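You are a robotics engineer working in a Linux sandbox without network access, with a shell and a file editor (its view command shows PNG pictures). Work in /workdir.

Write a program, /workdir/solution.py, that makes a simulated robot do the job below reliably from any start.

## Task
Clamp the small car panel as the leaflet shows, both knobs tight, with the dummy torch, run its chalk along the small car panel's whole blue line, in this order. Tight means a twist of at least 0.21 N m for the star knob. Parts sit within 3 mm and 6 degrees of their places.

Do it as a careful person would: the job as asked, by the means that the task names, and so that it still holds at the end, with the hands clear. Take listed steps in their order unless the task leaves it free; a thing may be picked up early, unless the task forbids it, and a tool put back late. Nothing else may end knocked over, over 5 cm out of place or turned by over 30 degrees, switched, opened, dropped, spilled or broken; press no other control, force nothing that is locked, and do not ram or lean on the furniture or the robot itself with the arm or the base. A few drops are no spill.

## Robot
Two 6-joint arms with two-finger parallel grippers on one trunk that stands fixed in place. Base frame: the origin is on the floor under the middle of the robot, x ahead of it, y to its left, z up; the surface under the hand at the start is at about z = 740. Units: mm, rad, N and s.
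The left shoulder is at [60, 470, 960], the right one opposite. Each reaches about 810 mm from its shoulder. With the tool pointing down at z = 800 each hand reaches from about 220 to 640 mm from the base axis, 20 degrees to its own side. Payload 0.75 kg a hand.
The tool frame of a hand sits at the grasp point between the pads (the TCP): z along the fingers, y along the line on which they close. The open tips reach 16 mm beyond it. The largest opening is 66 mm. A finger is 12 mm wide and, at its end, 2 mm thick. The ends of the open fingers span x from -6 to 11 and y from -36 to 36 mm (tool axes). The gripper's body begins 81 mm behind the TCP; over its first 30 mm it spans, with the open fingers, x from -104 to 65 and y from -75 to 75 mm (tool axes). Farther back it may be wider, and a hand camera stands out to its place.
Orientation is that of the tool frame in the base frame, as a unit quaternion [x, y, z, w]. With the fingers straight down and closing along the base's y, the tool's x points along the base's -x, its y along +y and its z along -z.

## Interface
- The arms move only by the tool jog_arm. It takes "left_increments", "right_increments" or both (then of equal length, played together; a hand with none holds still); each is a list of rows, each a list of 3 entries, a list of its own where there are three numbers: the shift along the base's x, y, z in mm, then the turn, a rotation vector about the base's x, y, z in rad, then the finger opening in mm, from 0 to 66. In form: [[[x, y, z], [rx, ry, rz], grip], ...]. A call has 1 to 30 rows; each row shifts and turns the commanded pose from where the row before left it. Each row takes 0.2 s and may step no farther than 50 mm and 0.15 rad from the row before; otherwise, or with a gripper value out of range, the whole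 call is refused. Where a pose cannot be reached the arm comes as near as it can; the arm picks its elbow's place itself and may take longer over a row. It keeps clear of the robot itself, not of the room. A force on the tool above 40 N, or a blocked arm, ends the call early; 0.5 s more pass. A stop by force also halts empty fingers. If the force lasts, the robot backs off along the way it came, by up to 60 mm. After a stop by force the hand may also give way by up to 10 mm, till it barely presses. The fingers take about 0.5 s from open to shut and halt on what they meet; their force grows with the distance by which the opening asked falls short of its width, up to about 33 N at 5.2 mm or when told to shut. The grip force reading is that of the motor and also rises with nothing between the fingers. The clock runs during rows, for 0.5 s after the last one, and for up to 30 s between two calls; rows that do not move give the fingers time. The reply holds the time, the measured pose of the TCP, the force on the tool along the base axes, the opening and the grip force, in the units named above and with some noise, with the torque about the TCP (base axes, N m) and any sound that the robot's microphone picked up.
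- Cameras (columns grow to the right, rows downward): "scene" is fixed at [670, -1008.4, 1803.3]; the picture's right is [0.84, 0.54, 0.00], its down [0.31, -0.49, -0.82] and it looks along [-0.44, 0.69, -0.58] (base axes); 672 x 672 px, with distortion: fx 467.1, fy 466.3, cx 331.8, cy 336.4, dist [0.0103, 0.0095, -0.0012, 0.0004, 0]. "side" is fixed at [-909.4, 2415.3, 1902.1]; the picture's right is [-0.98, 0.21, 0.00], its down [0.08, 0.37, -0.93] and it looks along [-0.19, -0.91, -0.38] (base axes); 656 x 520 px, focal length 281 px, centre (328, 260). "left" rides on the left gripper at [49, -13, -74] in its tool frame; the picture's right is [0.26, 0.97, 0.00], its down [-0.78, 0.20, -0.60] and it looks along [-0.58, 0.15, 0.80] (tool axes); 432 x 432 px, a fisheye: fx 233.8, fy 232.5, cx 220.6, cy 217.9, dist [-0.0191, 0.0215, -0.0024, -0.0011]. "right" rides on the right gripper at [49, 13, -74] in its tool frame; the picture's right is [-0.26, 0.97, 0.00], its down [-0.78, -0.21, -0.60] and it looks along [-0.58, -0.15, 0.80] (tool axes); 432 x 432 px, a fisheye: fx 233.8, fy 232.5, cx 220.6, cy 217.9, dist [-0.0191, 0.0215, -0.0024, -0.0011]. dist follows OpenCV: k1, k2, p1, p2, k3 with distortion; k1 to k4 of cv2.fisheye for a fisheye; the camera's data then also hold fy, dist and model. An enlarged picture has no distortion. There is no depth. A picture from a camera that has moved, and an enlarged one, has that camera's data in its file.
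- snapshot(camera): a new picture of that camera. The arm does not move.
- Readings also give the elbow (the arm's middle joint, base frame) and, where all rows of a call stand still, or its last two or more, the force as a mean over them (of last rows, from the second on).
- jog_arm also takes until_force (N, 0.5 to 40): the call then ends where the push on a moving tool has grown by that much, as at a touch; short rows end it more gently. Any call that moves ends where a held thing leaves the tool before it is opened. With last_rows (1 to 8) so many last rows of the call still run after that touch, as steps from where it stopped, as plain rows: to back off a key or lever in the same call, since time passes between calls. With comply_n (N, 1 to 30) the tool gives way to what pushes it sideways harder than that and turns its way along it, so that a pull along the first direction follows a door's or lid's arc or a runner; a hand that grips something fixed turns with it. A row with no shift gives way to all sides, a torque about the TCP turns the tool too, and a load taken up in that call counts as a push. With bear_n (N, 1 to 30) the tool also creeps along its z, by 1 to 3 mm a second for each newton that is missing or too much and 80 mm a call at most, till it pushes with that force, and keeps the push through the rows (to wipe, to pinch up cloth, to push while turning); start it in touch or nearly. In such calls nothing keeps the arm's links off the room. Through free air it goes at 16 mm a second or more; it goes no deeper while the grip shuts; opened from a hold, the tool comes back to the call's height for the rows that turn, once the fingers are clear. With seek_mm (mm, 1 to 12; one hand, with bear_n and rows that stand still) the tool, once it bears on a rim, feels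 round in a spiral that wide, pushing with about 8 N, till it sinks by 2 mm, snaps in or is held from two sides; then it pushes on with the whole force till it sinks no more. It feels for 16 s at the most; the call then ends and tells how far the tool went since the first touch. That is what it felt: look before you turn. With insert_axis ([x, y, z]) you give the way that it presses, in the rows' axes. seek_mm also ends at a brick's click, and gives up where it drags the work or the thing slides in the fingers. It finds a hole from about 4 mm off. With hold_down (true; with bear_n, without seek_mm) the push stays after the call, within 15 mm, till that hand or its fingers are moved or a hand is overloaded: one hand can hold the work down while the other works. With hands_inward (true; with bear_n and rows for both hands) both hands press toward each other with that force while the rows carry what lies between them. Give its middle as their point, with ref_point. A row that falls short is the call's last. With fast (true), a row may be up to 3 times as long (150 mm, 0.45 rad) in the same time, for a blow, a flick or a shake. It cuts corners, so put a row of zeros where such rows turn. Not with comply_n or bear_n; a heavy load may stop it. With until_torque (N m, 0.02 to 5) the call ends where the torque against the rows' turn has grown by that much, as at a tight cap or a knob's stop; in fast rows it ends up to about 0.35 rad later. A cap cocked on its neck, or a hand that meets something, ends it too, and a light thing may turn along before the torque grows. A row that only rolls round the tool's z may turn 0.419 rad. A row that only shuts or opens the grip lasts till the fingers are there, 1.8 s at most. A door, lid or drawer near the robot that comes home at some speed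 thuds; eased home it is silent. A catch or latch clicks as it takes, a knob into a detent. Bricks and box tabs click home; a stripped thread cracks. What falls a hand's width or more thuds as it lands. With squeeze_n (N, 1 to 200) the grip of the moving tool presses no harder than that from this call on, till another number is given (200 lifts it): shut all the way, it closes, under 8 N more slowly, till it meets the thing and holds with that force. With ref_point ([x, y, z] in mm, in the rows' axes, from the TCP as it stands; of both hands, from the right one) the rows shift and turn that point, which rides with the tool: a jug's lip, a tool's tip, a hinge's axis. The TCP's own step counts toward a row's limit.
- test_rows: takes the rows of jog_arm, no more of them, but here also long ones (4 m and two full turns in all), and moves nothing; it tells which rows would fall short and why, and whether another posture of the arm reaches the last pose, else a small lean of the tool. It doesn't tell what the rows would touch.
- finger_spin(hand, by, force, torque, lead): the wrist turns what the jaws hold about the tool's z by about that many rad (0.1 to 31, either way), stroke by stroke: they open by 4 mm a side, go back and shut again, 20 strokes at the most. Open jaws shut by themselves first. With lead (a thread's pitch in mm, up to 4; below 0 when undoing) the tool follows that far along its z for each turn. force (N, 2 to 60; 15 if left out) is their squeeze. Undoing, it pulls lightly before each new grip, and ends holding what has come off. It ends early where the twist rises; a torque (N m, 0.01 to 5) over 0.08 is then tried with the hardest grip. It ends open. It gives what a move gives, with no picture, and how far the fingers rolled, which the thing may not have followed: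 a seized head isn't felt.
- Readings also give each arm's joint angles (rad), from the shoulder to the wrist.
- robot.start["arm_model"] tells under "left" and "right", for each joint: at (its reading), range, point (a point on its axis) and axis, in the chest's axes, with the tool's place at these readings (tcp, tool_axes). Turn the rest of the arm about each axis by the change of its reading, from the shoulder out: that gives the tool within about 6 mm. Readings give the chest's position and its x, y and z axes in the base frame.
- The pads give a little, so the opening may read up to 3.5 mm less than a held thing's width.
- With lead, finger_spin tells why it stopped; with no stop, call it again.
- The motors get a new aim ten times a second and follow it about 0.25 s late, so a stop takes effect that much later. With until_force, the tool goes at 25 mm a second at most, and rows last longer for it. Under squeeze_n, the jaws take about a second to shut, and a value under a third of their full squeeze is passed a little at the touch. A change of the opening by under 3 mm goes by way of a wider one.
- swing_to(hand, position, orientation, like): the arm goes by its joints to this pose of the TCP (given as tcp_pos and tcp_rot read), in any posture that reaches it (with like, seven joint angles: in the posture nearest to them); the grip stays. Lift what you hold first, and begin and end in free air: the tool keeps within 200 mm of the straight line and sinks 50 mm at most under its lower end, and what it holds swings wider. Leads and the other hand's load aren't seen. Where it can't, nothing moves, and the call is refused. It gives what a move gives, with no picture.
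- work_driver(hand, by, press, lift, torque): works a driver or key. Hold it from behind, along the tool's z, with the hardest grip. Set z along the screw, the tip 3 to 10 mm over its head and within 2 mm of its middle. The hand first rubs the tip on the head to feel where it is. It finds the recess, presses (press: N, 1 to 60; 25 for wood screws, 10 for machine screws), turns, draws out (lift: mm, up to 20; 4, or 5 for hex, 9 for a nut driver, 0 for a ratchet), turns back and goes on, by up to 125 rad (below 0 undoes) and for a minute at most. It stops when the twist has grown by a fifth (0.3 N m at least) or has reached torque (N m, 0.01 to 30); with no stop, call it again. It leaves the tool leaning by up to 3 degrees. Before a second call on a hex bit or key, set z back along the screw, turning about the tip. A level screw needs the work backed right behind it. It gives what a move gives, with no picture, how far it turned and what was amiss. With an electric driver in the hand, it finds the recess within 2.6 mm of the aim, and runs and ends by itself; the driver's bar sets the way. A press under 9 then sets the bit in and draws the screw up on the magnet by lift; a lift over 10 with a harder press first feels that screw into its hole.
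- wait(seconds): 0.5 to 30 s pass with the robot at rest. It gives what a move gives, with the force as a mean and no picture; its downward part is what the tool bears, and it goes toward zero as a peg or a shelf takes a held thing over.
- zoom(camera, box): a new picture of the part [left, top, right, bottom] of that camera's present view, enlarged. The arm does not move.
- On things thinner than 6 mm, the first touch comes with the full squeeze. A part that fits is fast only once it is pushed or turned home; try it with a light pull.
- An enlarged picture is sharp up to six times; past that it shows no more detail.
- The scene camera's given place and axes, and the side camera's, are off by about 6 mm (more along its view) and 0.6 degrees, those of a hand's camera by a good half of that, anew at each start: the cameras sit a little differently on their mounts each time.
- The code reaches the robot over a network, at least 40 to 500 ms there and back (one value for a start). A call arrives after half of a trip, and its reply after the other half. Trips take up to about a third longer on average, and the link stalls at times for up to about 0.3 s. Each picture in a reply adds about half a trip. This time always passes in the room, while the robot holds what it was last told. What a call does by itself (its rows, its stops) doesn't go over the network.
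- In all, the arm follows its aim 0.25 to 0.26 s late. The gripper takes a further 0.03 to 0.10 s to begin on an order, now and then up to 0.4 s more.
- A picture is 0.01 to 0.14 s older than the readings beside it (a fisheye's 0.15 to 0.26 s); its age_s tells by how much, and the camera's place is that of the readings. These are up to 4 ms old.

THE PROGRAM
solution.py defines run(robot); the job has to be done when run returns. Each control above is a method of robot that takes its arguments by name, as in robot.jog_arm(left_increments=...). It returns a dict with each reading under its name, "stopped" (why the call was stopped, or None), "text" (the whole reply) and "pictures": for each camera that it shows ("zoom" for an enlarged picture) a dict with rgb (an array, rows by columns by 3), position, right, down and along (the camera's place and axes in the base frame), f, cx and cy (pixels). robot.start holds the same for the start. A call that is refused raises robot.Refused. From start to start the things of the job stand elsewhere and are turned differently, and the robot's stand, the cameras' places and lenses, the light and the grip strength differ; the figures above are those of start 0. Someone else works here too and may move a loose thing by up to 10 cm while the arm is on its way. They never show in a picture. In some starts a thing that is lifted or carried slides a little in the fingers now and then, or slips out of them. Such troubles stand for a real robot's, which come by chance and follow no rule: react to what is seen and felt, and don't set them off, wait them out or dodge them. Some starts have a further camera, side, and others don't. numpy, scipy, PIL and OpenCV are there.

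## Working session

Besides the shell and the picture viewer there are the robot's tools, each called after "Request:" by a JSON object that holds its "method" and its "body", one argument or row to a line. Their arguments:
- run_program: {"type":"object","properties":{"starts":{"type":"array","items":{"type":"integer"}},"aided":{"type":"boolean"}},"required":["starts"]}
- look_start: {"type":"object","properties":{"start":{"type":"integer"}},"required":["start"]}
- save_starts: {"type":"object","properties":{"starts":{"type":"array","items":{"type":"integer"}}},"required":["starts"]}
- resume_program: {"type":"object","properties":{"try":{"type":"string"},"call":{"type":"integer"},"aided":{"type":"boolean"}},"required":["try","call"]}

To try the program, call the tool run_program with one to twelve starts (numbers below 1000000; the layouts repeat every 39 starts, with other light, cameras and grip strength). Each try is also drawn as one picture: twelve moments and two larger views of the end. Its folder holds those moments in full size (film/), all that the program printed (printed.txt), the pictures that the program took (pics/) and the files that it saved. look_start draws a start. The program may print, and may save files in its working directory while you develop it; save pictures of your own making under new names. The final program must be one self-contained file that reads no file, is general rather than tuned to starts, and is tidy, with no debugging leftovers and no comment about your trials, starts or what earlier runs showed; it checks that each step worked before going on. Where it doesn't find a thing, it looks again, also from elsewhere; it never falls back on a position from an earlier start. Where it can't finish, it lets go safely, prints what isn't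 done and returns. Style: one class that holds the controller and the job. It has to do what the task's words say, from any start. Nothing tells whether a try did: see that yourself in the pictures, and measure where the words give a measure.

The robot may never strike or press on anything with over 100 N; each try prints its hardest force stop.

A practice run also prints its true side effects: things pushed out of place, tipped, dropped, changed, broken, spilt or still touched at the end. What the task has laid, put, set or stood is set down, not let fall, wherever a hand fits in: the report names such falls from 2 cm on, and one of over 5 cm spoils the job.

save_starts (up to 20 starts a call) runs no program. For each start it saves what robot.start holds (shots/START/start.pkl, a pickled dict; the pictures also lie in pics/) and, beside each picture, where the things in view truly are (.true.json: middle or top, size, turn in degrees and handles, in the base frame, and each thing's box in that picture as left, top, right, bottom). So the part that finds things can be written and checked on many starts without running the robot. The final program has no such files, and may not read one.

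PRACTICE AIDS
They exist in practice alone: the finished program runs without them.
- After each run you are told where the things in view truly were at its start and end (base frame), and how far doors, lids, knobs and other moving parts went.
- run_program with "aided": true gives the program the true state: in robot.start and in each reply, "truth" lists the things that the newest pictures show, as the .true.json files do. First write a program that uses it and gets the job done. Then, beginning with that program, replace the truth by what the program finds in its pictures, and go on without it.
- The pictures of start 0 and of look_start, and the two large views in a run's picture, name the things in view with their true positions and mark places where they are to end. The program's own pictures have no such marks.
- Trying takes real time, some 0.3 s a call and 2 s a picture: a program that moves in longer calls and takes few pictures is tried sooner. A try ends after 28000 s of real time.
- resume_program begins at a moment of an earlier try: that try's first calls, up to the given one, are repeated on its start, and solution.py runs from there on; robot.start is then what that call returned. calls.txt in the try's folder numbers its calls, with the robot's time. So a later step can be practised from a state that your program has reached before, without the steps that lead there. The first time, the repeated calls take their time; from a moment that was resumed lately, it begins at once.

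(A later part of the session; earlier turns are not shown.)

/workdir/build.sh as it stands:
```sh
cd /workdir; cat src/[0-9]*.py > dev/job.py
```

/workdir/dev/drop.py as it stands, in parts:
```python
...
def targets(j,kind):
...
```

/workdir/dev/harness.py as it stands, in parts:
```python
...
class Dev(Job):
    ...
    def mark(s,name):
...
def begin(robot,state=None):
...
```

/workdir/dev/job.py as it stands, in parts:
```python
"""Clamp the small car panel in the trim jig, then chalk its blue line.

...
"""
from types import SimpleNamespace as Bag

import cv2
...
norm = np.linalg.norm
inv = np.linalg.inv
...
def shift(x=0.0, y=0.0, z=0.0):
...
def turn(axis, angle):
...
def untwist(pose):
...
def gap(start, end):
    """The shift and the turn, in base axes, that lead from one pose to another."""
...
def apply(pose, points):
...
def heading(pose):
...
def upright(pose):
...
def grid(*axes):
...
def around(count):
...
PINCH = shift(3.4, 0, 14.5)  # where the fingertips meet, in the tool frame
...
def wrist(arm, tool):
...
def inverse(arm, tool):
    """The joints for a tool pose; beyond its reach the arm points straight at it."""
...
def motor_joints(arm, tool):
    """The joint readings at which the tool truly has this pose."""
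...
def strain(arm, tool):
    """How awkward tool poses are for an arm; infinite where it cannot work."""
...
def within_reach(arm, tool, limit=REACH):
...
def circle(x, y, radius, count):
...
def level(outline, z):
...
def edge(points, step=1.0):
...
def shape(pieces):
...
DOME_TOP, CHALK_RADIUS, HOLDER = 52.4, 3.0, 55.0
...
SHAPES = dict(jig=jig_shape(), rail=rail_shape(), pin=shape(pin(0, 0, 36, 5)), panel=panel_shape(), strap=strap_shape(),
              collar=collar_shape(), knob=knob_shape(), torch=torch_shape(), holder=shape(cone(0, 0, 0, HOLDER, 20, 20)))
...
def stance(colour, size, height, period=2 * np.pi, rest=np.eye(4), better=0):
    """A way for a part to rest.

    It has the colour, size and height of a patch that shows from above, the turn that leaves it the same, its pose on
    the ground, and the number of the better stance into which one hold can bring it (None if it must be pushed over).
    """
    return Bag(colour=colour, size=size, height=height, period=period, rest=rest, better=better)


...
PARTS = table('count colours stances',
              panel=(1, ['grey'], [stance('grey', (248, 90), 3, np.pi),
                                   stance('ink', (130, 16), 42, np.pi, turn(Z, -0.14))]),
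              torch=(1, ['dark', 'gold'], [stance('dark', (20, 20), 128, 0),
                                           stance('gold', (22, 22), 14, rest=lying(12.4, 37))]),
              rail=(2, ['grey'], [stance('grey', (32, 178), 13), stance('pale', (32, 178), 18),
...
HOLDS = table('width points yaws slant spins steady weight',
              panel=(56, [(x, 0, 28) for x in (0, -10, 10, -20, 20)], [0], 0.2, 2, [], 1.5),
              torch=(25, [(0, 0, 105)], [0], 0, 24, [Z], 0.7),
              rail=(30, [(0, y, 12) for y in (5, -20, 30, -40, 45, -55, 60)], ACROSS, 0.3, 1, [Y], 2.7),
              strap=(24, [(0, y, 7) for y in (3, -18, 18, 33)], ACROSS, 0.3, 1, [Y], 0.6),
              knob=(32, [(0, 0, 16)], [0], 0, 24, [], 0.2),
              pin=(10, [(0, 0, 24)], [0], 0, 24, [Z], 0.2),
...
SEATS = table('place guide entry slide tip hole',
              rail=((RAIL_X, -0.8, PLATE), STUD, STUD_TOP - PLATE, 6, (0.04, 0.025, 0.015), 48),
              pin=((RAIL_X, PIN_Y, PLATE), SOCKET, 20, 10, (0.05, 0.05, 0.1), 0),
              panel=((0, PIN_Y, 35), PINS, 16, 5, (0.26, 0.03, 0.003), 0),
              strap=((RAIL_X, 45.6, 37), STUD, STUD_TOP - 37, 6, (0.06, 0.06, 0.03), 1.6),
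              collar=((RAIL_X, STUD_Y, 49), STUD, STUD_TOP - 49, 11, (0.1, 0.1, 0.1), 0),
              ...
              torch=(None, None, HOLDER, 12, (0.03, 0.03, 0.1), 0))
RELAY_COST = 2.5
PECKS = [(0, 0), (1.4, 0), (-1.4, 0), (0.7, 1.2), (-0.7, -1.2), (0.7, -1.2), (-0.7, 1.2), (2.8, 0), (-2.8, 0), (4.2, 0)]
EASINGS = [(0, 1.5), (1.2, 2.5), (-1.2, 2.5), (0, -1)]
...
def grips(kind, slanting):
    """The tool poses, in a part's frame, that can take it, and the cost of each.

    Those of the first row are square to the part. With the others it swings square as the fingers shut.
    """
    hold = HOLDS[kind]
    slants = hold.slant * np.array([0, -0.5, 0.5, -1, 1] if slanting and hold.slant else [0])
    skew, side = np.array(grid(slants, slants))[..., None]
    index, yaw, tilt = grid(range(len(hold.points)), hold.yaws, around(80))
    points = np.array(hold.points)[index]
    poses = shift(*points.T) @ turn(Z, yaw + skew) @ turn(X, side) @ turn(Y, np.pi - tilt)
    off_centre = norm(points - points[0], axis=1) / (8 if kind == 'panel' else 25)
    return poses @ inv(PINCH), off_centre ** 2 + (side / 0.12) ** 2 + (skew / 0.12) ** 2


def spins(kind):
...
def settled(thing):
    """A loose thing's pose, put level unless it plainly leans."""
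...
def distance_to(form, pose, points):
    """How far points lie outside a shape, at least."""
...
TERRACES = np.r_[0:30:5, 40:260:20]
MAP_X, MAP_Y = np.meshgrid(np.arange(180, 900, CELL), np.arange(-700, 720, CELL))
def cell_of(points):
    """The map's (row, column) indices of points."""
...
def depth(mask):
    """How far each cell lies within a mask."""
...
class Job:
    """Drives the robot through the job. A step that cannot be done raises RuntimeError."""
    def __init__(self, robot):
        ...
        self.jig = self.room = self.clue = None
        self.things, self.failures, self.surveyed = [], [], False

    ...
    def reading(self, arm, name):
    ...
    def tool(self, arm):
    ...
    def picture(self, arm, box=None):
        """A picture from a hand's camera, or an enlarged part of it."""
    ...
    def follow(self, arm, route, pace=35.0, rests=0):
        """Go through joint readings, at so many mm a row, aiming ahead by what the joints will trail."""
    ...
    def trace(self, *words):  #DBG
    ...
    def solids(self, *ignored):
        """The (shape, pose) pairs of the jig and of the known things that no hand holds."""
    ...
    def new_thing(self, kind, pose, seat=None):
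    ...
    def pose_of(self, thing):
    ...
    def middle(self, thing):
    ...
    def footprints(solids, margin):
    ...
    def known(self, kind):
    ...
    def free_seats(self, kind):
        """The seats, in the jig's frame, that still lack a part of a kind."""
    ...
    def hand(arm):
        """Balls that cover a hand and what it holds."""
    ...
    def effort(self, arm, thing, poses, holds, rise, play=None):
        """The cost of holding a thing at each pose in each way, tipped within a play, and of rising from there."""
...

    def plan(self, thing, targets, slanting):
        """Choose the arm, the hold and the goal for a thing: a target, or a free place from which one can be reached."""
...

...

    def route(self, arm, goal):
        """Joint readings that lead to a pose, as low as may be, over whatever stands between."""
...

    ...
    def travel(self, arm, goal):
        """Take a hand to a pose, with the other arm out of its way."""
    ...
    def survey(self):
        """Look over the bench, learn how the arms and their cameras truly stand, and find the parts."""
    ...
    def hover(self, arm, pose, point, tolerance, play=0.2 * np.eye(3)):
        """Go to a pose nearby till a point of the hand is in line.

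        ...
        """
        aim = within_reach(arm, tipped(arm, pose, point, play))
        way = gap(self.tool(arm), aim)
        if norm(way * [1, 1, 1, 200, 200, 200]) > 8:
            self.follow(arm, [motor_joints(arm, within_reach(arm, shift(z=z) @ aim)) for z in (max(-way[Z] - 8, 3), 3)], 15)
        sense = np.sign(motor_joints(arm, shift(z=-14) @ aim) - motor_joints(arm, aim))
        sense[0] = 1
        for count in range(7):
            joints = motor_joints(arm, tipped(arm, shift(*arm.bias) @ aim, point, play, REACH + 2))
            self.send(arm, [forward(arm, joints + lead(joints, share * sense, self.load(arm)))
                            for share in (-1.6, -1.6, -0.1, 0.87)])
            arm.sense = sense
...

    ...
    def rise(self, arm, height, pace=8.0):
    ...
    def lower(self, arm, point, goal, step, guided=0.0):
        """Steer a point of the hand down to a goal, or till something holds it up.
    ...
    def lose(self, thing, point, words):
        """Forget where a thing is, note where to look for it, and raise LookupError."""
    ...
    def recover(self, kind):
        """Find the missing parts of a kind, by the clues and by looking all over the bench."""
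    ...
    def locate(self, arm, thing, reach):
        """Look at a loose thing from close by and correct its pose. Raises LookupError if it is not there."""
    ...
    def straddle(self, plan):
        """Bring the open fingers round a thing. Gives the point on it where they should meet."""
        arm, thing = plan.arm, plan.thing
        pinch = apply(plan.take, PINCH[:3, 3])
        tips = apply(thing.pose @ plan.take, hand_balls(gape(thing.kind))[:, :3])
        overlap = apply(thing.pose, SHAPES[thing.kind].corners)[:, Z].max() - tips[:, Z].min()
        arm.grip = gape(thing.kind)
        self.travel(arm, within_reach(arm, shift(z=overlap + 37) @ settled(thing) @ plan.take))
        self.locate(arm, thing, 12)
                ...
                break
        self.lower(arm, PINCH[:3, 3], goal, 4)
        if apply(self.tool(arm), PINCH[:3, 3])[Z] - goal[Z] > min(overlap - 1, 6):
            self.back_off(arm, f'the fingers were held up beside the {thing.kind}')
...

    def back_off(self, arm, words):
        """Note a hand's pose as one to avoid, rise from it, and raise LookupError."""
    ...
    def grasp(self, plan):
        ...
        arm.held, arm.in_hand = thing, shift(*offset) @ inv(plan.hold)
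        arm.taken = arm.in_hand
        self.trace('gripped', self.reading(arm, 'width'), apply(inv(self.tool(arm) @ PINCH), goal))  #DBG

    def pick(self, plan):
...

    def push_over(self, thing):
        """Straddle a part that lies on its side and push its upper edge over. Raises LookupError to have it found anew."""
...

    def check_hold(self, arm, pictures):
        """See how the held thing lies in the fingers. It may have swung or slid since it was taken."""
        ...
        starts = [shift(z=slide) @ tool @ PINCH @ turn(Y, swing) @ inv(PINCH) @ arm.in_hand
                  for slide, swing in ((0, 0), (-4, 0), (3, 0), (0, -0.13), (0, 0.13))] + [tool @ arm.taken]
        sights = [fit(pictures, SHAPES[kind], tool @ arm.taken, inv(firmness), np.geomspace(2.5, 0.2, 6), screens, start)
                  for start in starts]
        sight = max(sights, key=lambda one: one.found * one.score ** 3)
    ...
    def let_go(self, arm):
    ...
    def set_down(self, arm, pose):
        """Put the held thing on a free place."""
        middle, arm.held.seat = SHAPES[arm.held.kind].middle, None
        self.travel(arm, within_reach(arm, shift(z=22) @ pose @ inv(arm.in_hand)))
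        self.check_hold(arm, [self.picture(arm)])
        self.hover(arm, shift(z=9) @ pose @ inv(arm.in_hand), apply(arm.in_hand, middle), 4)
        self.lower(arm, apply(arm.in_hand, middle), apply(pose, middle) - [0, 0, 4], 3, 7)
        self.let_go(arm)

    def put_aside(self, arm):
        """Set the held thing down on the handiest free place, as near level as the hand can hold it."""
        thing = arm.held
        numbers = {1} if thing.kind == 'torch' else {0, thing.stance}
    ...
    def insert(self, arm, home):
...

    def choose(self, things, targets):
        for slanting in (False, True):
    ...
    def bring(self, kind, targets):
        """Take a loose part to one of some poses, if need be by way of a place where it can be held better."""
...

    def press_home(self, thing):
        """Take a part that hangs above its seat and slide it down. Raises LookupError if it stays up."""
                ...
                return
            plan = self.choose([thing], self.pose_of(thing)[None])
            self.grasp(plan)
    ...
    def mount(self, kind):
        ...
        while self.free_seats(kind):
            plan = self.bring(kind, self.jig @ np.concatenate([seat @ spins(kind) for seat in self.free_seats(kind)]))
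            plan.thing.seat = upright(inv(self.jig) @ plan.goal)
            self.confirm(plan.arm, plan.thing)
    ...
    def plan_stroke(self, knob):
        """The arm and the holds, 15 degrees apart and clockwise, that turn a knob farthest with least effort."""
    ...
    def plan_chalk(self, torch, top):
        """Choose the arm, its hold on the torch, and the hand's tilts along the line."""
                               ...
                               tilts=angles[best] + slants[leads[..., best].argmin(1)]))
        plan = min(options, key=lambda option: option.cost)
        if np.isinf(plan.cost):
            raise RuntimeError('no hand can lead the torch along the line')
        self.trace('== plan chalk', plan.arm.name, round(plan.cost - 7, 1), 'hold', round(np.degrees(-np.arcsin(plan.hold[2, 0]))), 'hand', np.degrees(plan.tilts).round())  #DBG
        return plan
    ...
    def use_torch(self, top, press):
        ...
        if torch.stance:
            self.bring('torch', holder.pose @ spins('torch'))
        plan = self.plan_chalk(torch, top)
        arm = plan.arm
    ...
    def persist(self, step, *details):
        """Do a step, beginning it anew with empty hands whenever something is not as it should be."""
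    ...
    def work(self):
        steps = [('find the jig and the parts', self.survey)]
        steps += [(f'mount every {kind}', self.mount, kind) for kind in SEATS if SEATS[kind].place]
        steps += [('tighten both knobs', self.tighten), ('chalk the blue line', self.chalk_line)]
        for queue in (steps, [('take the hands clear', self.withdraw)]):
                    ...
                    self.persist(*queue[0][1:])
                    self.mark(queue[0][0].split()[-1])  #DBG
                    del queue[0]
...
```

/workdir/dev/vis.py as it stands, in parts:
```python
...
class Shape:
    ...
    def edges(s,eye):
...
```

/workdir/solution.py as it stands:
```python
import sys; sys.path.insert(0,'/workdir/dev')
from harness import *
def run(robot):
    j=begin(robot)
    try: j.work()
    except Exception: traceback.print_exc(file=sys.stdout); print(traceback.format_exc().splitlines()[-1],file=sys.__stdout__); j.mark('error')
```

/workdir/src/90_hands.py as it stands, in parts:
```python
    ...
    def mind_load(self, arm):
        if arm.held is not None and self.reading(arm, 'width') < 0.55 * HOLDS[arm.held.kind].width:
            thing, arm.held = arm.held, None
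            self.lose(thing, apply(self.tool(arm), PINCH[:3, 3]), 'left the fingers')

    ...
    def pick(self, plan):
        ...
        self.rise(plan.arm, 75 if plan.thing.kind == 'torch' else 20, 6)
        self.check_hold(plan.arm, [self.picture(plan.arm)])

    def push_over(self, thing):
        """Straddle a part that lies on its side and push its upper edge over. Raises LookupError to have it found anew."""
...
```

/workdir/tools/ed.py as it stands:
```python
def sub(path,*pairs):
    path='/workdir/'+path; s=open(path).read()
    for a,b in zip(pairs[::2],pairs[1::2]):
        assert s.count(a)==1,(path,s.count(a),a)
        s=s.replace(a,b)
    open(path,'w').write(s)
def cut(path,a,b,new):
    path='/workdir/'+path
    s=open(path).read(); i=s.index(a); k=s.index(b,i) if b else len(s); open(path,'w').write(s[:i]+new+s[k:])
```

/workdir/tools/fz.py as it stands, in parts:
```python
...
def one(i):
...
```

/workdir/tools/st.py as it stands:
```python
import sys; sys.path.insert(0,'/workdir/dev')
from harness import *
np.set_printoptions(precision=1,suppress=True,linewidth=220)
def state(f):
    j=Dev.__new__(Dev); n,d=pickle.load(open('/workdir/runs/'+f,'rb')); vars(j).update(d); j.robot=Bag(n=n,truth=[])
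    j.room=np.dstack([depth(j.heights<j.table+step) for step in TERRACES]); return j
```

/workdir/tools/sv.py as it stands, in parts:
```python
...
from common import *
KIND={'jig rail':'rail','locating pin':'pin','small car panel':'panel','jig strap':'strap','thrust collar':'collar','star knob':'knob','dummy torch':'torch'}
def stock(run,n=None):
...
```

```bash
cd /workdir; cp -r src src_036; cat > tmp/e.py <<'E'
import sys; sys.path.insert(0,'tools')
from ed import *
sub('src/1_geom.py',"from types import SimpleNamespace as Bag\n","from copy import copy\nfrom types import SimpleNamespace as Bag\n")
sub('src/2_shapes.py',"stance('dark', (20, 20), 128, 0)","stance('dark', (24, 24), 70, 0)",
"knob=(32, [(0, 0, 16)], [0], 0, 24, [], 0.2)","knob=(32, [(0, 0, 16)], [0], 0.2, 24, [], 0.2)",
"RELAY_COST = 2.5\n","MOUNTED = [kind for kind in SEATS if SEATS[kind].place]\nRELAY_COST = 2.5\n",
"    skew, side = np.array(grid(slants, slants))[..., None]","    skew, side = np.array(grid(slants if hold.spins < 3 else [0], slants))[..., None]",
"(None if it must be pushed over)","(None if it must be dragged over)")
cut('src/8_plan.py',"    def plan(self, thing, targets, slanting):","    def route(self, arm, goal):",'''    def delivery(self, thing, targets, holds):
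        """For each arm, the cost of putting a thing at each target with each hold."""
        seat = SEATS[thing.kind]
        play = self.jig[:3, :3] * seat.tip
        return 2 * np.array([self.effort(arm, thing, targets, holds, seat.entry + 12, play) for arm in self.arms])

    def stopover(self, thing, stops, holds, costs):
        """For each arm, the costs of its cheapest holds plus those of using them at some free places."""
        totals = np.full((2, *stops.shape[:2], len(holds)), np.inf)
        for arm, total, cost in zip(self.arms, totals, costs):
            some = np.argsort(cost)[:min(np.isfinite(cost).sum(), 45)]
            total[..., some] = self.effort(arm, thing, stops, holds[some], 30) + cost[some]
        return totals

    def onward(self, thing, stops, targets):
        """The cost of bringing a thing from each of some free places to one of its targets."""
        (holds,), (extra,) = grips(thing.kind, False)
        return self.stopover(thing, stops, holds, self.delivery(thing, targets, holds).min(1) + extra).min((0, 2, 3))

    def plan(self, thing, targets, slanting=False):
        """Choose the arm, the hold and the goal for a thing: a target, or a free place on the way to one."""
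        ways, extra = grips(thing.kind, slanting)
        holds, ways = ways[0], spins(thing.kind)[:, None, None] @ ways
        takes = np.array([self.effort(arm, thing, settled(thing), ways.reshape(-1, 4, 4), 30) for arm in self.arms])
        takes = (takes.reshape(2, -1, *extra.shape) + extra).reshape(2, -1, len(holds))
        gives = self.delivery(thing, targets, holds)
        totals, goals = takes.min(1)[:, None] + gives, targets
        for number in {thing.stance, PARTS[thing.kind].stances[thing.stance].better} - {None}:
            if totals.min() <= takes.min() + gives.min() + RELAY_COST:
                break
            stops = self.free_places(thing, number)
            onward = self.onward(thing, stops, targets)[:, None, None] + RELAY_COST
            relayed = self.stopover(thing, stops, holds, takes.min(1)) + onward
            totals = np.concatenate([totals, relayed.reshape(2, -1, len(holds))], 1)
            goals = np.concatenate([goals, stops.reshape(-1, 4, 4)])
        if totals.min() > gives.min() + 6 and HOLDS[thing.kind].slant and not slanting:
            return self.plan(thing, targets, True)
        side, goal, hold = np.unravel_index(totals.argmin(), totals.shape)
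        spin, way = np.unravel_index(takes[side, :, hold].argmin(), ways.shape[:2])
        return Bag(cost=totals.min(), cramp=takes.min(), thing=thing, arm=self.arms[side], take=ways[spin, way, hold],
                   hold=ways[spin, 0, hold], goal=goals[goal] @ holds[hold] @ inv(ways[spin, 0, hold]),
                   direct=goal < len(targets))

    def foresee(self, thing, seat):
        """The job as it will stand if a part is the last of its kind to be mounted, and goes to a given seat."""
        later, kinds = copy(self), MOUNTED[:MOUNTED.index(thing.kind) + 1]
        later.things = [one for one in self.things if one is thing or one.seat is not None or one.kind not in kinds]
        later.things += [self.new_thing(kind, self.jig @ other, other) for kind in kinds
                         for other in self.free_seats(kind) if not np.array_equal(other, seat)]
        return later

    def assign(self, kind):
        """Pair the loose parts of a kind with the free seats at the least cost. The hardest pair comes first."""
        pairs = [Bag(thing=thing, targets=self.jig @ seat @ spins(kind), later=self.foresee(thing, seat))
                 for thing in self.known(kind) if thing.seat is None for seat in self.free_seats(kind)]
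        for pair in pairs:
            pair.cost = min(pair.later.plan(pair.thing, pair.targets).cost, 999)
        best = min(zip(pairs, pairs[::-1]), key=lambda both: both[0].cost + both[1].cost)
        return sorted(best, key=lambda pair: -pair.cost)[:len(pairs)]

    def elbow_room(self, thing):
        """For each cell, the distance to the nearest step, stud or other thing."""
        studs = [(Bag(corners=corners), self.jig) for corners in SHAPES['jig'].hulls[1:]]
        steps = cv2.morphologyEx(self.heights, cv2.MORPH_GRADIENT, np.ones((3, 3))) > 0
        return depth(~steps & ~self.built_up & ~self.footprints(self.solids(thing)[1:] + studs, 4))

    def free_places(self, thing, number, least=8):
        """Flat places with some room round them for a thing in a stance; for each, the poses that hold alike."""
        way = PARTS[thing.kind].stances[number]
        turns = spins(thing.kind)[::12 if abs(way.rest[Z, Z]) < 0.9 else HOLDS[thing.kind].spins // 13 + 1]
        x, y, yaw = grid(np.arange(280, 660, 10), np.arange(-420, 420, 14), around(18)[:max(18 // len(turns), 1)])
        places = shift(x, y, self.ground[cell_of(np.c_[x, y])]) @ turn(Z, yaw)
        half = np.abs(apply(way.rest, SHAPES[thing.kind].corners)).max(0)
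        area = np.column_stack(grid(*(np.linspace(-side, side, int(side / 7) + 2) for side in half[:2]), [0]))
        margin = np.minimum(self.elbow_room(thing)[cell_of(apply(places, area))],
                            depth(self.bench)[cell_of(apply(places, area / 2))] - 20).min(1)
        order = np.argsort(-margin)[:(margin > least).sum()]
        zones = np.c_[x // 70, y // 70, yaw][order]
        return places[order][np.unique(zones, axis=0, return_index=True)[1], None] @ way.rest @ turns

    def way_out(self, thing):
        """The shift that rights a thing lying on its side, or else gives the fingers the most room round it."""
        if PARTS[thing.kind].stances[thing.stance].better is None:
            return -30 * thing.pose[:2, Z]
        moves = circle(0, 0, 28, 12)
        poses = shift(*moves.T) @ settled(thing)
        ways = (spins(thing.kind)[:, None] @ grips(thing.kind, False)[0]).reshape(-1, 4, 4)
        cramps = np.min([self.effort(arm, thing, poses, ways, 30) for arm in self.arms], (0, 2))
        body = apply(thing.pose, SHAPES[thing.kind].edges[::4, 0])[:, :2]
        room = self.elbow_room(thing)[cell_of(body + np.linspace(0.25 * moves, moves, 4)[:, :, None])]
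        brink = np.maximum(35 - depth(self.bench)[cell_of(self.middle(thing)[:2] + moves)], 0)
        return moves[np.argmin(np.minimum(cramps, 40) - 2 * np.minimum(room, 25).mean((0, 2)) + 4 * brink)]

''')
cut('src/90_hands.py',"    def push_over(self, thing):","    def check_hold(self",'''    def drag(self, thing):
        """Press the shut fingers on a thing and draw it clear, if a hand can. Raises LookupError to have it found anew."""
        line = np.linspace(self.middle(thing), self.middle(thing) + [0, 0, 70], 71)
        top = line[np.argmax(distance_to(SHAPES[thing.kind], thing.pose, line) > 0)]
        yaw, tilt, roll = grid(around(24), np.arange(0, 1.1, 0.1), around(8))
        ways = turn(Z, yaw) @ turn(Y, np.pi - tilt) @ turn(Z, roll) @ inv(PINCH @ shift(z=3))
        move = np.r_[self.way_out(thing), 0]
        ends = shift(*np.transpose([top, top + move]))
        costs = np.array([self.effort(arm, thing, ends, ways, 30).max(0) + 2 * tilt ** 2 for arm in self.arms])
        if costs.min() > 25:
            return
        arm, pose = self.arms[costs.min(1).argmin()], inv(thing.pose) @ ends[0] @ ways[costs.min(0).argmin()]
        self.trace('== drag', thing.kind, arm.name, round(costs.min(), 1), top, move)  #DBG
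        arm.grip, self.misses = 0, self.misses - 2
        self.travel(arm, within_reach(arm, shift(z=45) @ thing.pose @ pose))
        self.locate(arm, thing, 12)
        pose = shift(*self.middle(thing) - line[0]) @ ends[0] @ ways[costs.min(0).argmin()]
        self.hover(arm, shift(z=7) @ pose, PINCH[:3, 3], 2)
        path = [shift(*arm.bias + share * move - [0, 0, 6]) @ pose for share in (0, 1.2)]
        self.follow(arm, [motor_joints(arm, within_reach(arm, mark)) for mark in path], 4, rests=2)
        self.trace('dragged', gap(pose, self.tool(arm))[:3], self.reading(arm, 'ft_force'))  #DBG
        self.rise(arm, 40)
        self.lose(thing, self.middle(thing) + move, 'had to be drawn clear')

''')
cut('src/90_hands.py',"    def choose(self, things, targets):","    def press_home(self",'''    def fetch(self, thing, targets):
        """Take up a loose part so that it can be put at a target, if need be by way of places where it is held anew."""
        if PARTS[thing.kind].stances[thing.stance].better is None:
            self.drag(thing)
        for _ in range(5):
            plan = self.plan(thing, targets)
            if plan.cramp + 13 * self.misses > 25:
                self.drag(thing)
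            self.pick(plan)
            if plan.direct:
                return plan
            self.set_down(plan.arm, plan.goal)
        raise RuntimeError(f'no hand can bring the {thing.kind} to its place')

    def lay_out(self, kind):
        """Move the parts of a kind to handier places if they could hardly be fetched once the jig is built up."""
        self.recover(kind)
        for pair in self.assign(kind):
            if pair.cost < 12:
                break
            stops = self.free_places(pair.thing, 0, 15)
            stops = stops[~self.footprints(self.solids()[:1], 0)[cell_of(stops[:, 0, :2, 3])]]
            onward = pair.later.onward(pair.thing, stops, pair.targets)
            least = onward.min(initial=np.inf)
            places = stops[onward < least + 2].reshape(-1, 4, 4)
            if len(places) and self.plan(pair.thing, places).cost + least + 5 < pair.cost:
                self.trace('== lay out', kind, round(pair.cost, 1), round(least, 1), len(places))  #DBG
                plan = self.fetch(pair.thing, places)
                self.set_down(plan.arm, plan.goal)

''')
sub('src/90_hands.py',"            plan = self.choose([thing], self.pose_of(thing)[None])","            plan = self.plan(thing, self.pose_of(thing)[None])",
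"""            plan = self.bring(kind, self.jig @ np.concatenate([seat @ spins(kind) for seat in self.free_seats(kind)]))
""","""            pair = self.assign(kind)[0]
            plan = self.fetch(pair.thing, pair.targets)
            self.insert(plan.arm, upright(plan.goal))
""",
"""        arm, thing = plan.arm, plan.thing
        goal = self.straddle(plan)
""","""        arm, thing = plan.arm, plan.thing
        if np.isinf(plan.cost):
            raise RuntimeError(f'no hand can do what is needed with the {thing.kind}')
        if hasattr(plan, 'goal'): self.trace('== plan', plan.thing.kind, plan.arm.name, round(plan.cost, 1), 'tilt', round(np.degrees(-np.arcsin(plan.hold[2, 0]))), (untwist(plan.take @ inv(plan.hold))[3:] * 57).round().tolist(), plan.thing.pose[:3, 3], plan.thing.stance, plan.goal[:3, 3], plan.direct)  #DBG
        goal = self.straddle(plan)
""",
"""        self.lower(arm, PINCH[:3, 3], goal, 4)
""","""        self.misses += 1
        self.lower(arm, PINCH[:3, 3], goal, 4)
""",
"        arm.taken = arm.in_hand\n","        arm.taken, self.misses = arm.in_hand, 0\n",
"((0, 0), (-4, 0), (3, 0), (0, -0.13), (0, 0.13))] + [tool @ arm.taken]","((0, 0), (-4, 0), (3, 0), (0, -0.13), (0, 0.13), (0, -0.28), (0, 0.28))]",
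"                  for start in starts]","                  for start in [*starts, tool @ arm.taken]]",
"""        way = gap(self.tool(arm), aim)
""","""        way = gap(self.tool(arm), aim)
        if np.abs(inverse(arm, aim) - inverse(arm, self.tool(arm))).max() > 2:
            raise LookupError(f'the {arm.name} wrist would have to turn over')
""",
"""        for count in range(7):
            joints = motor_joints""","""        for count in range(7):
            if self.readings['stopped']:
                self.back_off(arm, f'the {arm.name} hand was stopped')
            joints = motor_joints""",
"""        middle, arm.held.seat = SHAPES[arm.held.kind].middle, None
""","""        thing, middle = arm.held, SHAPES[arm.held.kind].middle
        thing.seat = None
""",
"""apply(pose, middle) - [0, 0, 4], 3, 7)
        self.let_go(arm)
""","""apply(pose, middle) - [0, 0, 4], 3, 7)
        self.let_go(arm)
        rest = PARTS[thing.kind].stances[thing.stance].rest
        place = upright(thing.pose @ inv(rest))
        thing.pose = shift(z=self.ground[cell_of(place[:2, 3])] - place[Z, 3]) @ place @ rest
""")
sub('src/93_chalk.py',"            self.bring('torch', holder.pose @ spins('torch'))\n","            plan = self.fetch(torch, holder.pose @ spins('torch'))\n            self.insert(plan.arm, upright(plan.goal))\n",
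"""        plan = min(options, key=lambda option: option.cost)
        if np.isinf(plan.cost):
            raise RuntimeError('no hand can lead the torch along the line')
""","""        plan = min(options, key=lambda option: option.cost)
""")
sub('src/5_motion.py',"        self.things, self.failures, self.surveyed = [], [], False","        self.things, self.failures, self.misses, self.surveyed = [], [], 0, False")
sub('src/94_work.py',"""        steps = [('find the jig and the parts', self.survey)]
        steps += [(f'mount every {kind}', self.mount, kind) for kind in SEATS if SEATS[kind].place]
""","""        steps = [('find the jig and the parts', self.survey), ('find the torch', self.recover, 'torch')]
        steps += [(f'have at hand every {kind}', self.lay_out, kind) for kind in MOUNTED[:0:-1]]
        steps += [(f'mount every {kind}', self.mount, kind) for kind in MOUNTED]
""","self.mark(queue[0][0].split()[-1])  #DBG","queue[0][0].startswith('have') or self.mark(queue[0][0].split()[-1])  #DBG")
E
python3 tmp/e.py; sh build.sh; python3 tools/lint.py dev/job.py | head -4; cat tools/t4.py; cat tools/fz.py; grep -n "def distance_to" -A12 src/3_vision.py
```

```text
unused globals ['unproject', 'run']
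unused methods ['__init__']
unknown self {'mark'} set never read ['cands', 'why']
shift shadows {'y', 'x'}
from off import *
def world(s):
    class R: start=load_start(s)
    j=Job(R); tr=truth(s); j.trace=lambda *w:0
    get=lambda n:[t for t in tr if t['name']==n]
    j.jig=true_pose(get('trim jig')[0])
    for t in tr:
        if t['name'] in KIND: j.things.append(Bag(kind=KIND[t['name']],pose=true_pose(t),seat=None,stance=0,failed=[]))
        if t['name']=='dummy torch': j.things.append(Bag(kind='holder',pose=true_pose(t),seat=None))
    fp=lambda ts: j.footprints([(Bag(corners=level(box(-t['size'][0]/2,t['size'][0]/2,-t['size'][1]/2,t['size'][1]/2),0)),true_pose(t)) for t in ts],0)
    j.trays=fp(get('blue clamp tray')+get('blue panel tray')); j.bare=~fp(get('jig leaflet')); j.shaded=j.bare&False
    j.bench=MAP_X>min(t.pose[0,3] for t in j.things)-35
    j.ground=740+5.0*j.trays+PLATE*j.footprints(j.solids()[:1],0); j.map_heights()
    return j
def tilt_of(h): return np.degrees(-np.arcsin(h[2,0]))
if __name__=='__main__':
  for s in map(int,sys.argv[1:]):
    j=world(s); t0=time.time(); out=[]
    for kind,seat in list(SEATS.items())[:6]:
        sides=[1,-1][:PARTS[kind].count]
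        while sides:
            loose=[t for t in j.things if t.kind==kind and t.seat is None]
            if not loose: out.append(kind+'?'); break
            T=np.array([j.jig@shift(*np.multiply(seat.place,[sd,1,1])) for sd in sides])
            T=(T[:,None]@spins(kind)).reshape(-1,4,4)
            for leaning in (0,1):
                p=min((j.plan(t,T,leaning) for t in loose),key=lambda p:p.cost)
                if p.cost<8: break
            if not np.isfinite(p.cost): out.append(kind.upper()+'!!'); loose[0].seat=shift(*np.multiply(seat.place,[sides.pop(),1,1])); continue
            out.append('%s:%s%.0f/%.0f%s'%(kind[:2],p.arm.name[0].upper(),tilt_of(p.hold),p.cost,('@%.0f'%apply(p.hold,PINCH[:3,3])[:2].sum() if HOLDS[kind].slant and norm(apply(p.hold,PINCH[:3,3])-HOLDS[kind].points[0])>1 else '')+(str((untwist(p.take@inv(p.hold))[3:]*57).round().astype(int)) if norm(p.take-p.hold)>.01 else '')+('' if p.direct else '>')))
            if p.direct:
                p.thing.seat=inv(j.jig)@p.goal; sides.remove(1 if p.thing.seat[0,3]>-50 else -1)
                if kind=='knob':
                    p.thing.pose=p.goal; j.trace=lambda *w:out.append(str(w[1:]).replace('np.float64',''))
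                    try: j.plan_stroke(p.thing)
                    except RuntimeError: out.append('STROKE!!')
            else: p.thing.pose=p.goal
    print(s,'%.0fs'%(time.time()-t0),*out,flush=True)
from t4 import *
def play(j):
    out=[]
    for kind,seat in list(SEATS.items())[:6]:
        n=0
        while j.free_seats(kind):
            loose=[t for t in j.known(kind) if t.seat is None]; F=j.free_seats(kind); n+=1
            if not loose: j.things.append(Bag(kind=kind,pose=j.jig@F[0],seat=F[0],stance=0)); continue
            try:
                if n>6: raise RuntimeError
                p=j.choose(loose,j.jig@np.concatenate([s@spins(kind) for s in F]))
            except RuntimeError: out.append(kind.upper()+'!!'); loose[0].seat=F[0]; loose[0].pose=j.jig@F[0]; continue
            if p.cost>9: out.append('%s:%s%.0f/%.0f%s'%(kind[:2],p.arm.name[0].upper(),tilt_of(p.hold),p.cost,'' if p.direct else '>'))
            p.thing.pose=p.goal
            if p.direct: p.thing.seat=inv(j.jig)@p.goal
    for k in j.known('knob'):
        try: j.plan_stroke(k)
        except RuntimeError: out.append('STROKE!!')
    try: c=j.plan_chalk(j.known('torch')[0],j.jig@shift(*SEATS['panel'].place)@shift(z=DOME_TOP)).cost-7; out+=['ch%.0f'%c]*int(c>9)
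    except RuntimeError: out.append('CHALK!!')
    return out
def one(i):
    rng=np.random.default_rng(i); s=int(rng.integers(20)); j=world(s); old=j.footprints(j.solids()[:1],0); j.bench=MAP_X>275
    busy=j.footprints(j.solids()[1:],12)|j.trays|~j.bare|(MAP_X<290)
    for _ in range(3000):
        j.jig=shift(rng.uniform(400,630),rng.uniform(-100,130),740)@turn(Z,rng.uniform(-np.pi,np.pi)); new=j.footprints(j.solids()[:1],0)
        if not (new&busy).any(): break
    else: return
    j.ground+=PLATE*(1.*new-old); j.map_heights()
    print(i,s,j.jig[:2,3].round(),round(np.degrees(heading(j.jig))),*play(j),flush=True)
if __name__=='__main__':
    from multiprocessing import Pool
    Pool(2).map(one,eval(sys.argv[1]),1)
157:def distance_to(form, pose, points):
158-    """How far points lie outside a shape, at least."""
159-    points = apply(inv(pose), points)
160-    result = norm(points - form.middle, axis=-1) - form.radius
161-    near = result < 70
162-    result[near] = np.min([(points[near] @ planes[:, :3].T + planes[:, 3]).max(1) for planes in form.solids], 0)
163-    return result
164-
165-
```

```bash
cd /workdir; cat > tmp/e.py <<'E'
import sys; sys.path.insert(0,'tools')
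from ed import *
sub('src/90_hands.py',"        arm.taken, self.misses = arm.in_hand, 0\n","        arm.taken = arm.in_hand\n",
"""        self.check_hold(plan.arm, [self.picture(plan.arm)])
""","""        self.check_hold(plan.arm, [self.picture(plan.arm)])
        self.misses = 0
""",
"""        thing, arm.held = arm.held, None
        thing.pose = self.tool""","""        thing, arm.held, self.misses = arm.held, None, 0
        thing.pose = self.tool""",
"arm, pose = self.arms[costs.min(1).argmin()], inv(thing.pose) @ ends[0] @ ways[costs.min(0).argmin()]","arm, pose = self.arms[costs.min(1).argmin()], ends[0] @ ways[costs.min(0).argmin()]",
"shift(z=45) @ thing.pose @ pose","shift(z=45) @ pose",
"pose = shift(*self.middle(thing) - line[0]) @ ends[0] @ ways[costs.min(0).argmin()]","pose = shift(*self.middle(thing) - line[0]) @ pose")
E
python3 tmp/e.py; sh build.sh; cat > tools/dry.py <<'E'
# the whole job's planning without a robot, on surveyed maps; with a seed, the small parts are scattered anew
from sv import *
class Dry(Job):
    def trace(s,*w):
        if w[0]=='== lay out': s.out.append('[LAY %s %s>%s]'%w[1:4])
        if w[0]=='== drag': s.out.append('[DRAG %s %s]'%(w[1],w[3])); s.dragged.pose=shift(*w[5])@s.dragged.pose; s.misses-=2; raise LookupError('dragged')
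    def drag(s,t): s.dragged=t; Job.drag(s,t)
    def recover(s,k): pass
    def pick(s,p):
        if np.isinf(p.cost): s.bad=p.thing; raise RuntimeError(p.thing.kind.upper()+'!!%s'%p.thing.pose[:2,3].round())
        s.n+=1; s.last=p.thing; s.misses=0
        if p.cost>9: s.out.append('%s:%s%.0f/%.0f%s'%(p.thing.kind[:2],p.arm.name[0].upper(),np.degrees(-np.arcsin(p.hold[2,0])),p.cost,'' if p.direct else '>'))
    def set_down(s,arm,pose): s.last.pose=pose
    insert=set_down
    def confirm(s,*a): pass
    press_home=confirm
def load(run):
    j=Dry.__new__(Dry); vars(j).update(pickle.load(open('/workdir/runs/%s/new_survey.pkl'%run,'rb'))[1]); j.out=[]; j.n=0; j.misses=0; j.surveyed=True
    j.room=np.dstack([depth(j.heights<j.table+step) for step in TERRACES]); return j
def tries(f,*a):
    for _ in range(6):
        try: return f(*a)
        except LookupError as e:
            if type(e) is not LookupError: raise
    raise RuntimeError('LOOP!!')
def play(j):
    for k in MOUNTED[:0:-1]:
        try: tries(j.lay_out,k)
        except RuntimeError as e: j.out.append(str(e))
    for k in MOUNTED:
        try: tries(j.mount,k)
        except RuntimeError as e:
            j.out.append(str(e))
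            for t in j.known(k):
                if t.seat is None: t.seat=j.free_seats(k)[0]; t.pose=j.jig@t.seat
    for k in j.known('knob'):
        try: j.plan_stroke(k)
        except RuntimeError: j.out.append('STROKE!!')
    c=j.plan_chalk(j.known('torch')[0],j.jig@shift(*SEATS['panel'].place)@shift(z=DOME_TOP)).cost-7; j.out+=['ch%.0f'%c]*int(c>9)
def scatter(j,rng):
    for a in j.arms: a.shoulder=a.shoulder+np.r_[rng.uniform(-6,6,2),0]
    for t in j.things:
        if t.kind not in('pin','strap','collar','knob'): continue
        room=np.minimum(j.elbow_room(t),depth(j.bench)-5)*~j.footprints(j.solids()[:1],0)
        for _ in range(5000):
            p=np.r_[rng.uniform(280,780),rng.uniform(-100,600) if t.kind=='pin' else rng.uniform(-480,30)]
            pose=shift(*p,j.ground[cell_of(p)])@turn(Z,rng.uniform(0,6.3))
            if min(norm(p-a.shoulder[:2]) for a in j.arms)<732 and room[cell_of(apply(pose,SHAPES[t.kind].edges[:,0]))].min()>6: t.pose=pose; break
def one(a):
    run,seed=a; j=load(run); t=time.time()
    if seed: scatter(j,np.random.default_rng([seed,int(run.split('start')[1])]))
    play(j); print(run,seed,'%.0fs'%(time.time()-t),'picks',j.n,*j.out,flush=True)
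if __name__=='__main__':
    from multiprocessing import Pool
    Pool(2).map(one,[(r,s) for s in eval(sys.argv[1]) for r in sys.argv[2:]],1)
E
(python3 tools/sv.py 036_start7 036_start18 036_start8 035_start0 035_start2 & python3 tools/sv.py 036_start48 036_start49 036_start56 035_start3; wait) | cut -c1-230; timeout 400 python3 tools/dry.py "[0]" 036_start7 036_start18 036_start8 036_start48 036_start49 036_start56
```

```text
036_start48 t20 panel0 3(0.84) torch0 5(0.69) rail0 4(0.79) rail0 3(0.66) strap0 3(0.80) strap0 4(0.77) knob0 2(0.86) knob0 2(0.85) pin0 2(0.78) pin0 2(0.63) collar0 3(0.79) collar0 4(0.74) truth 12
036_start49 t20 panel0 3(0.87) torch0 4(0.67) rail0 4(0.77) rail0 3(0.68) strap0 8(0.79) strap0 6(0.72) knob0 6(0.83) knob0 7(0.82) pin0 4(0.77) pin0 1(0.77) collar0 5(0.81) collar0 5(0.75) truth 12
036_start56 t20 panel0 9(0.89) torch0 12(0.72) rail0 6(0.82) rail0 8(0.76) strap0 8(0.91) strap0 7(0.87) knob0 7(0.81) knob0 10(0.80) pin0 6(0.80) pin0 8(0.79) collar0 10(0.78) collar0 11(0.74) truth 12
035_start3 t20 panel0 2(0.84) torch0 5(0.67) rail0 3(0.76) rail0 1(0.68) strap0 3(0.83) strap0 4(0.81) knob0 2(0.82) knob0 3(0.77) pin0 2(0.78) pin0 1(0.74) collar0 4(0.81) collar0 4(0.75) truth 12
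036_start7 t19 panel0 5(0.82) torch0 4(0.69) rail0 6(0.72) rail0 5(0.64) strap0 5(0.84) strap0 7(0.77) knob0 6(0.84) knob0 225(0.79) pin0 6(0.80) pin0 450(0.76) collar0 5(0.79) collar0 5(0.77) truth 10
036_start18 t20 panel0 3(0.87) torch0 2(0.72) rail0 3(0.78) rail0 4(0.67) strap0 4(0.83) strap0 3(0.79) knob0 4(0.82) knob0 4(0.81) pin0 4(0.80) pin0 3(0.78) collar0 4(0.84) collar0 4(0.77) truth 12
036_start8 t20 panel0 6(0.77) torch0 5(0.74) rail0 6(0.80) rail0 6(0.64) strap0 5(0.84) strap0 5(0.80) knob0 6(0.86) knob0 148(0.78) pin0 6(0.79) pin0 6(0.74) collar0 7(0.81) collar0 6(0.81) truth 11
035_start0 t21 panel0 9(0.88) torch0 8(0.72) rail0 7(0.78) rail0 9(0.67) strap0 4(0.89) strap0 5(0.79) knob0 7(0.82) knob0 6(0.81) pin0 5(0.79) pin0 7(0.74) collar0 5(0.79) collar0 7(0.77) truth 12
035_start2 t20 panel0 3(0.86) torch0 6(0.67) rail0 4(0.72) rail0 4(0.67) strap0 4(0.83) strap0 2(0.67) knob0 2(0.79) knob0 4(0.79) pin0 3(0.80) pin0 4(0.80) collar0 6(0.78) collar0 5(0.71) truth 12
036_start18 0 84s picks 14 pi:L54/15 PANEL!![587. 315.]
036_start7 0 123s picks 16 kn:R45/11
036_start8 0 81s picks 15 pi:L23/16> pi:R54/13 pa:L41/21
036_start48 0 94s picks 15
036_start49 0 94s picks 15
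036_start56 0 79s picks 13 ra:L41/11 pi:L45/10
```

```bash
cd /workdir; cat > tmp/q.py <<'E'
import sys; sys.path.insert(0,'tools')
from why import *
j=state('036_start18/mark_clear.pkl'); t=j.known('panel')[0]
T=j.jig@j.free_seats('panel')[0]@spins('panel')
for least in(8,3):
  S=j.free_places(t,0,least); o=j.onward(t,S,T)
  for s,c in zip(S,o): print(least,s[0][:3,3],np.degrees(heading(s[0])).round(),c)
from dry import *
import cProfile,pstats
j=load('036_start48'); cProfile.run('play(j)','/tmp/p'); pstats.Stats('/tmp/p').sort_stats('cumtime').print_stats(22)
E
python3 tmp/q.py | cut -c1-150
```

```text
8 [480. 336. 745.] 0.0 inf
8 [480. 336. 745.] 20.0 inf
8 [480. 308. 745.] 140.0 inf
8 [480. 308. 745.] 160.0 inf
8 [480. 364. 745.] 0.0 inf
8 [480. 350. 745.] 20.0 inf
8 [490. 308. 745.] 0.0 inf
8 [490. 336. 745.] 20.0 inf
8 [490. 308. 745.] 140.0 inf
8 [490. 308. 745.] 160.0 inf
8 [490. 350. 745.] 0.0 inf
8 [490. 350. 745.] 20.0 inf
8 [ 650. -420.  740.] 20.0 0.33888558578764394
3 [480. 336. 745.] 0.0 inf
3 [480. 336. 745.] 20.0 inf
3 [480. 308. 745.] 140.0 inf
3 [480. 308. 745.] 160.0 inf
3 [480. 364. 745.] 0.0 inf
3 [480. 350. 745.] 20.0 inf
3 [490. 308. 745.] 0.0 inf
3 [490. 336. 745.] 20.0 inf
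3 [490. 308. 745.] 140.0 inf
3 [490. 308. 745.] 160.0 inf
3 [490. 350. 745.] 0.0 inf
3 [490. 350. 745.] 20.0 inf
3 [ 650. -420.  740.] 0.0 0.4475131339770425
3 [ 650. -420.  740.] 20.0 0.33888558578764394
3 [ 650. -406.  740.] 40.0 0.25072906451087285
3 [ 650. -420.  740.] 60.0 0.25072906451087285
Wed Dec 23 02:26:32 2026    /tmp/p

         1451589 function calls in 42.392 seconds

   Ordered by: cumulative time
   List reduced from 243 to 22 due to restriction <22>

   ncalls  tottime  percall  cumtime  percall filename:lineno(function)
        1    0.000    0.000   42.392   42.392 {built-in method builtins.exec}
        1    0.000    0.000   42.392   42.392 <string>:1(<module>)
        1    0.002    0.002   42.392   42.392 /workdir/tools/dry.py:26(play)
       11    0.000    0.000   41.651    3.786 /workdir/tools/dry.py:20(tries)
       58    0.016    0.000   41.632    0.718 /workdir/dev/job.py:1269(plan)
      420    0.388    0.001   41.154    0.098 /workdir/dev/job.py:1228(effort)
      840    7.702    0.009   39.350    0.047 /workdir/dev/job.py:1217(gaps)
       40    0.006    0.000   33.992    0.850 /workdir/dev/job.py:1256(stopover)
       16    0.001    0.000   33.654    2.103 /workdir/dev/job.py:1301(assign)
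    10920    8.344    0.001   26.175    0.002 /workdir/dev/job.py:660(distance_to)
        6    0.000    0.000   25.585    4.264 /workdir/dev/job.py:1858(mount)
       20    0.000    0.000   19.259    0.963 /workdir/dev/job.py:1264(onward)
    77972   16.897    0.000   16.897    0.000 {method 'reduce' of 'numpy.ufunc' objects}
        5    0.000    0.000   16.066    3.213 /workdir/dev/job.py:1824(lay_out)
       11    0.000    0.000    7.995    0.727 /workdir/dev/job.py:1810(fetch)
    35900    0.024    0.000    7.427    0.000 {method 'max' of 'numpy.ndarray' objects}
    16429    4.718    0.000    4.759    0.000 /workdir/dev/job.py:58(apply)
    14408    0.011    0.000    3.440    0.000 {method 'min' of 'numpy.ndarray' objects}
       78    0.002    0.000    3.420    0.044 /workdir/dev/job.py:1250(delivery)
```

```bash
cd /workdir; cat > tmp/e.py <<'E'
import sys; sys.path.insert(0,'tools')
from ed import *
cut('src/8_plan.py',"    def elbow_room(self, thing):","    def free_places(self",'''    def elbow_room(self, thing, points):
        """How far points on the ground lie from the nearest rise, stud or other thing."""
        studs = [(Bag(corners=corners), self.jig) for corners in SHAPES['jig'].hulls[1:]]
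        clear = (self.heights == self.ground) & ~self.footprints(self.solids(thing)[1:] + studs, 4)
        cells, terrace = cell_of(points), np.searchsorted(self.table + TERRACES, points[..., Z] + 2.5)
        return np.minimum(self.room[(*cells, terrace)], depth(clear)[cells])

''')
sub('src/8_plan.py',"""        margin = np.minimum(self.elbow_room(thing)[cell_of(apply(places, area))],
                            depth(self.bench)[cell_of(apply(places, area / 2))] - 20).min(1)
""","""        flat = depth(cv2.morphologyEx(self.ground, cv2.MORPH_GRADIENT, np.ones((3, 3))) == 0)
        margin = np.minimum(self.elbow_room(thing, apply(places, area)), flat[cell_of(apply(places, area / 2))]).min(1)
        margin = np.minimum(margin, depth(self.bench)[cell_of(np.c_[x, y])] - 24)
""","least=8):","least=10):",
"""            total[..., some] = self.effort(arm, thing, stops, holds[some], 30) + cost[some]
        return totals
""","""            total[..., some] = self.effort(arm, thing, stops, holds[some], 30) + cost[some]
        return totals + self.brink(stops[..., None, :2, 3])

    def brink(self, points):
        \"\"\"The cost of leaving a thing at points near the bench's edge.\"\"\"
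        return (np.maximum(60 - depth(self.bench)[cell_of(points)], 0) / 20) ** 4
""",
"""        body = apply(thing.pose, SHAPES[thing.kind].edges[::4, 0])[:, :2]
        room = self.elbow_room(thing)[cell_of(body + np.linspace(0.25 * moves, moves, 4)[:, :, None])]
        brink = np.maximum(35 - depth(self.bench)[cell_of(self.middle(thing)[:2] + moves)], 0)
        return moves[np.argmin(np.minimum(cramps, 40) - 2 * np.minimum(room, 25).mean((0, 2)) + 4 * brink)]
""","""        body = level(apply(thing.pose, SHAPES[thing.kind].edges[::4, 0])[:, :2], self.ground[cell_of(self.middle(thing))])
        room = np.minimum(self.elbow_room(thing, body + np.linspace(moves / 4, moves, 4)[:, :, None]), 25).mean((0, 2))
        return moves[np.argmin(np.minimum(cramps, 40) - 2 * room + 4 * self.brink(self.middle(thing) + moves))]
""","            return -30 * thing.pose[:2, Z]\n        moves = circle(0, 0, 28, 12)","            return thing.pose[:3, Z] * [-30, -30, 0]\n        moves = level(circle(0, 0, 28, 12), 0)")
sub('src/90_hands.py',"move = np.r_[self.way_out(thing), 0]","move = self.way_out(thing)")
sub('tools/dry.py',"room=np.minimum(j.elbow_room(t),depth","room=np.minimum(j.elbow_room(t,np.dstack([MAP_X,MAP_Y,j.ground])),depth")
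E
python3 tmp/e.py; sh build.sh; nproc; OPENBLAS_NUM_THREADS=1 timeout 560 python3 tools/dry.py "[0]" 036_start7 036_start18 036_start8 036_start48 036_start49 036_start56 035_start0 035_start2 035_start3 035_start5 035_start13
```

```text
2
036_start18 0 37s picks 16 pi:L54/15
036_start7 0 59s picks 16 kn:R45/11
036_start8 0 43s picks 15 pi:L23/16> pi:R54/13 pa:L41/21
036_start48 0 45s picks 15
036_start49 0 43s picks 15
036_start56 0 56s picks 13 ra:L41/11 pi:L45/10
035_start0 0 49s picks 15
035_start2 0 45s picks 15
035_start3 0 49s picks 14
035_start5 0 34s picks 14
035_start13 0 40s picks 13 st:R18/23>
```

```bash
cd /workdir; cat > dev/drag.py <<'E'
import sys; sys.path.insert(0,'/workdir/dev')
from harness import *
NAME={'jig rail':'rail','locating pin':'pin','small car panel':'panel','jig strap':'strap','thrust collar':'collar','star knob':'knob','dummy torch':'torch'}
def tell(j,kind): j.trace('NOW',kind,[(int(t.stance),j.middle(t).round().tolist()) for t in j.known(kind)],[(x['centre'],x.get('tilt')) for x in j.robot.truth if NAME.get(x['name'])==kind])
def guarded(j,name,f,*a):
    try: f(j,*a); j.trace('PASSED',name,*a)
    except Exception as e:
        traceback.print_exc(file=sys.stdout); j.trace('FAILED',name,*a,e)
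        for arm in j.arms:
            if arm.held is not None: j.let_go(arm)
def plain(j,kind):
    t=j.known(kind)[0]; tell(j,kind)
    try: j.drag(t)
    except LookupError as e: print(e)
    j.misses=0; j.recover(kind); tell(j,kind)
def again(j,kind,others):
    def step():
        j.recover(kind); tell(j,kind)
        t=[t for t in j.known(kind) if not any(t is o for o in others)][0]
        p=j.fetch(t,j.free_places(t,0,20)[::7].reshape(-1,4,4)); j.set_down(p.arm,p.goal)
    j.persist(step)
def edge_test(j,kind):
    t,*others=j.known(kind)
    p=j.fetch(t,j.free_places(t,0,35)[::3].reshape(-1,4,4)); arm=p.arm; w=HOLDS[kind].width/2
    poses=[p.goal@shift(z=2)@turn(Y,s*1.2)@shift(x=-s*w) for s in(1,-1)]
    pose=min(poses,key=lambda q:norm(wrist(arm,q@inv(arm.in_hand))))
    tool=pose@inv(arm.in_hand); B=j.hand(arm); lift=max(j.table+8-(apply(tool,B[:,:3])[:,2]-B[:,3]).min(),0); j.trace('lift',lift,strain(arm,tool))
    j.travel(arm,shift(z=lift+3)@tool); j.let_go(arm)
    try: j.lose(t,j.middle(t),'rolled')
    except LookupError: pass
    again(j,kind,others)
def wedge(j,kind):
    t=min(j.known(kind),key=lambda t:abs(depth(j.trays)-depth(~j.trays))[cell_of(t.pose[:2,3])]); others=[o for o in j.known(kind) if o is not t]
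    rim=j.trays&(depth(j.trays)<6); pts=np.c_[MAP_X[rim],MAP_Y[rim]]-t.pose[:2,3]; v=pts[norm(pts,axis=1).argmin()]
    j.way_out=lambda thing:np.r_[v*(1-8/norm(v)),0]
    try: j.drag(t)
    except LookupError as e: print(e)
    del j.way_out; j.misses=0
    again(j,kind,others)
def stage(j,kind):
    def assign(kind):
        P=Job.assign(j,kind)[:1]; P[0].cost=999; return P
    j.assign=assign
    try: j.lay_out(kind)
    finally: del j.assign
def run(robot):
    j=begin(robot)
    try:
        j.survey(); j.mark('parts')
        for a in (('wedge',wedge,'strap'),('plain',plain,'knob'),('wedge',wedge,'collar'),('edge',edge_test,'strap'),('edge',edge_test,'rail'),('plain',plain,'rail'),('stage',stage,'knob')): guarded(j,*a)
    except Exception: traceback.print_exc(file=sys.stdout); print(traceback.format_exc().splitlines()[-1],file=sys.__stdout__)
E
cp dev/drag.py solution.py
OPENBLAS_NUM_THREADS=1 nohup nice -n 19 python3 tools/dry.py "[1,2,3,4]" 036_start7 036_start18 036_start8 036_start48 036_start49 036_start56 035_start0 035_start2 035_start3 035_start5 035_start13 > tmp/fuzz.txt 2>&1 &
(sleep 200; top -b -n 1 | head -15 > tmp/top.txt) > /dev/null 2>&1 &
```

```text
(no output)
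```

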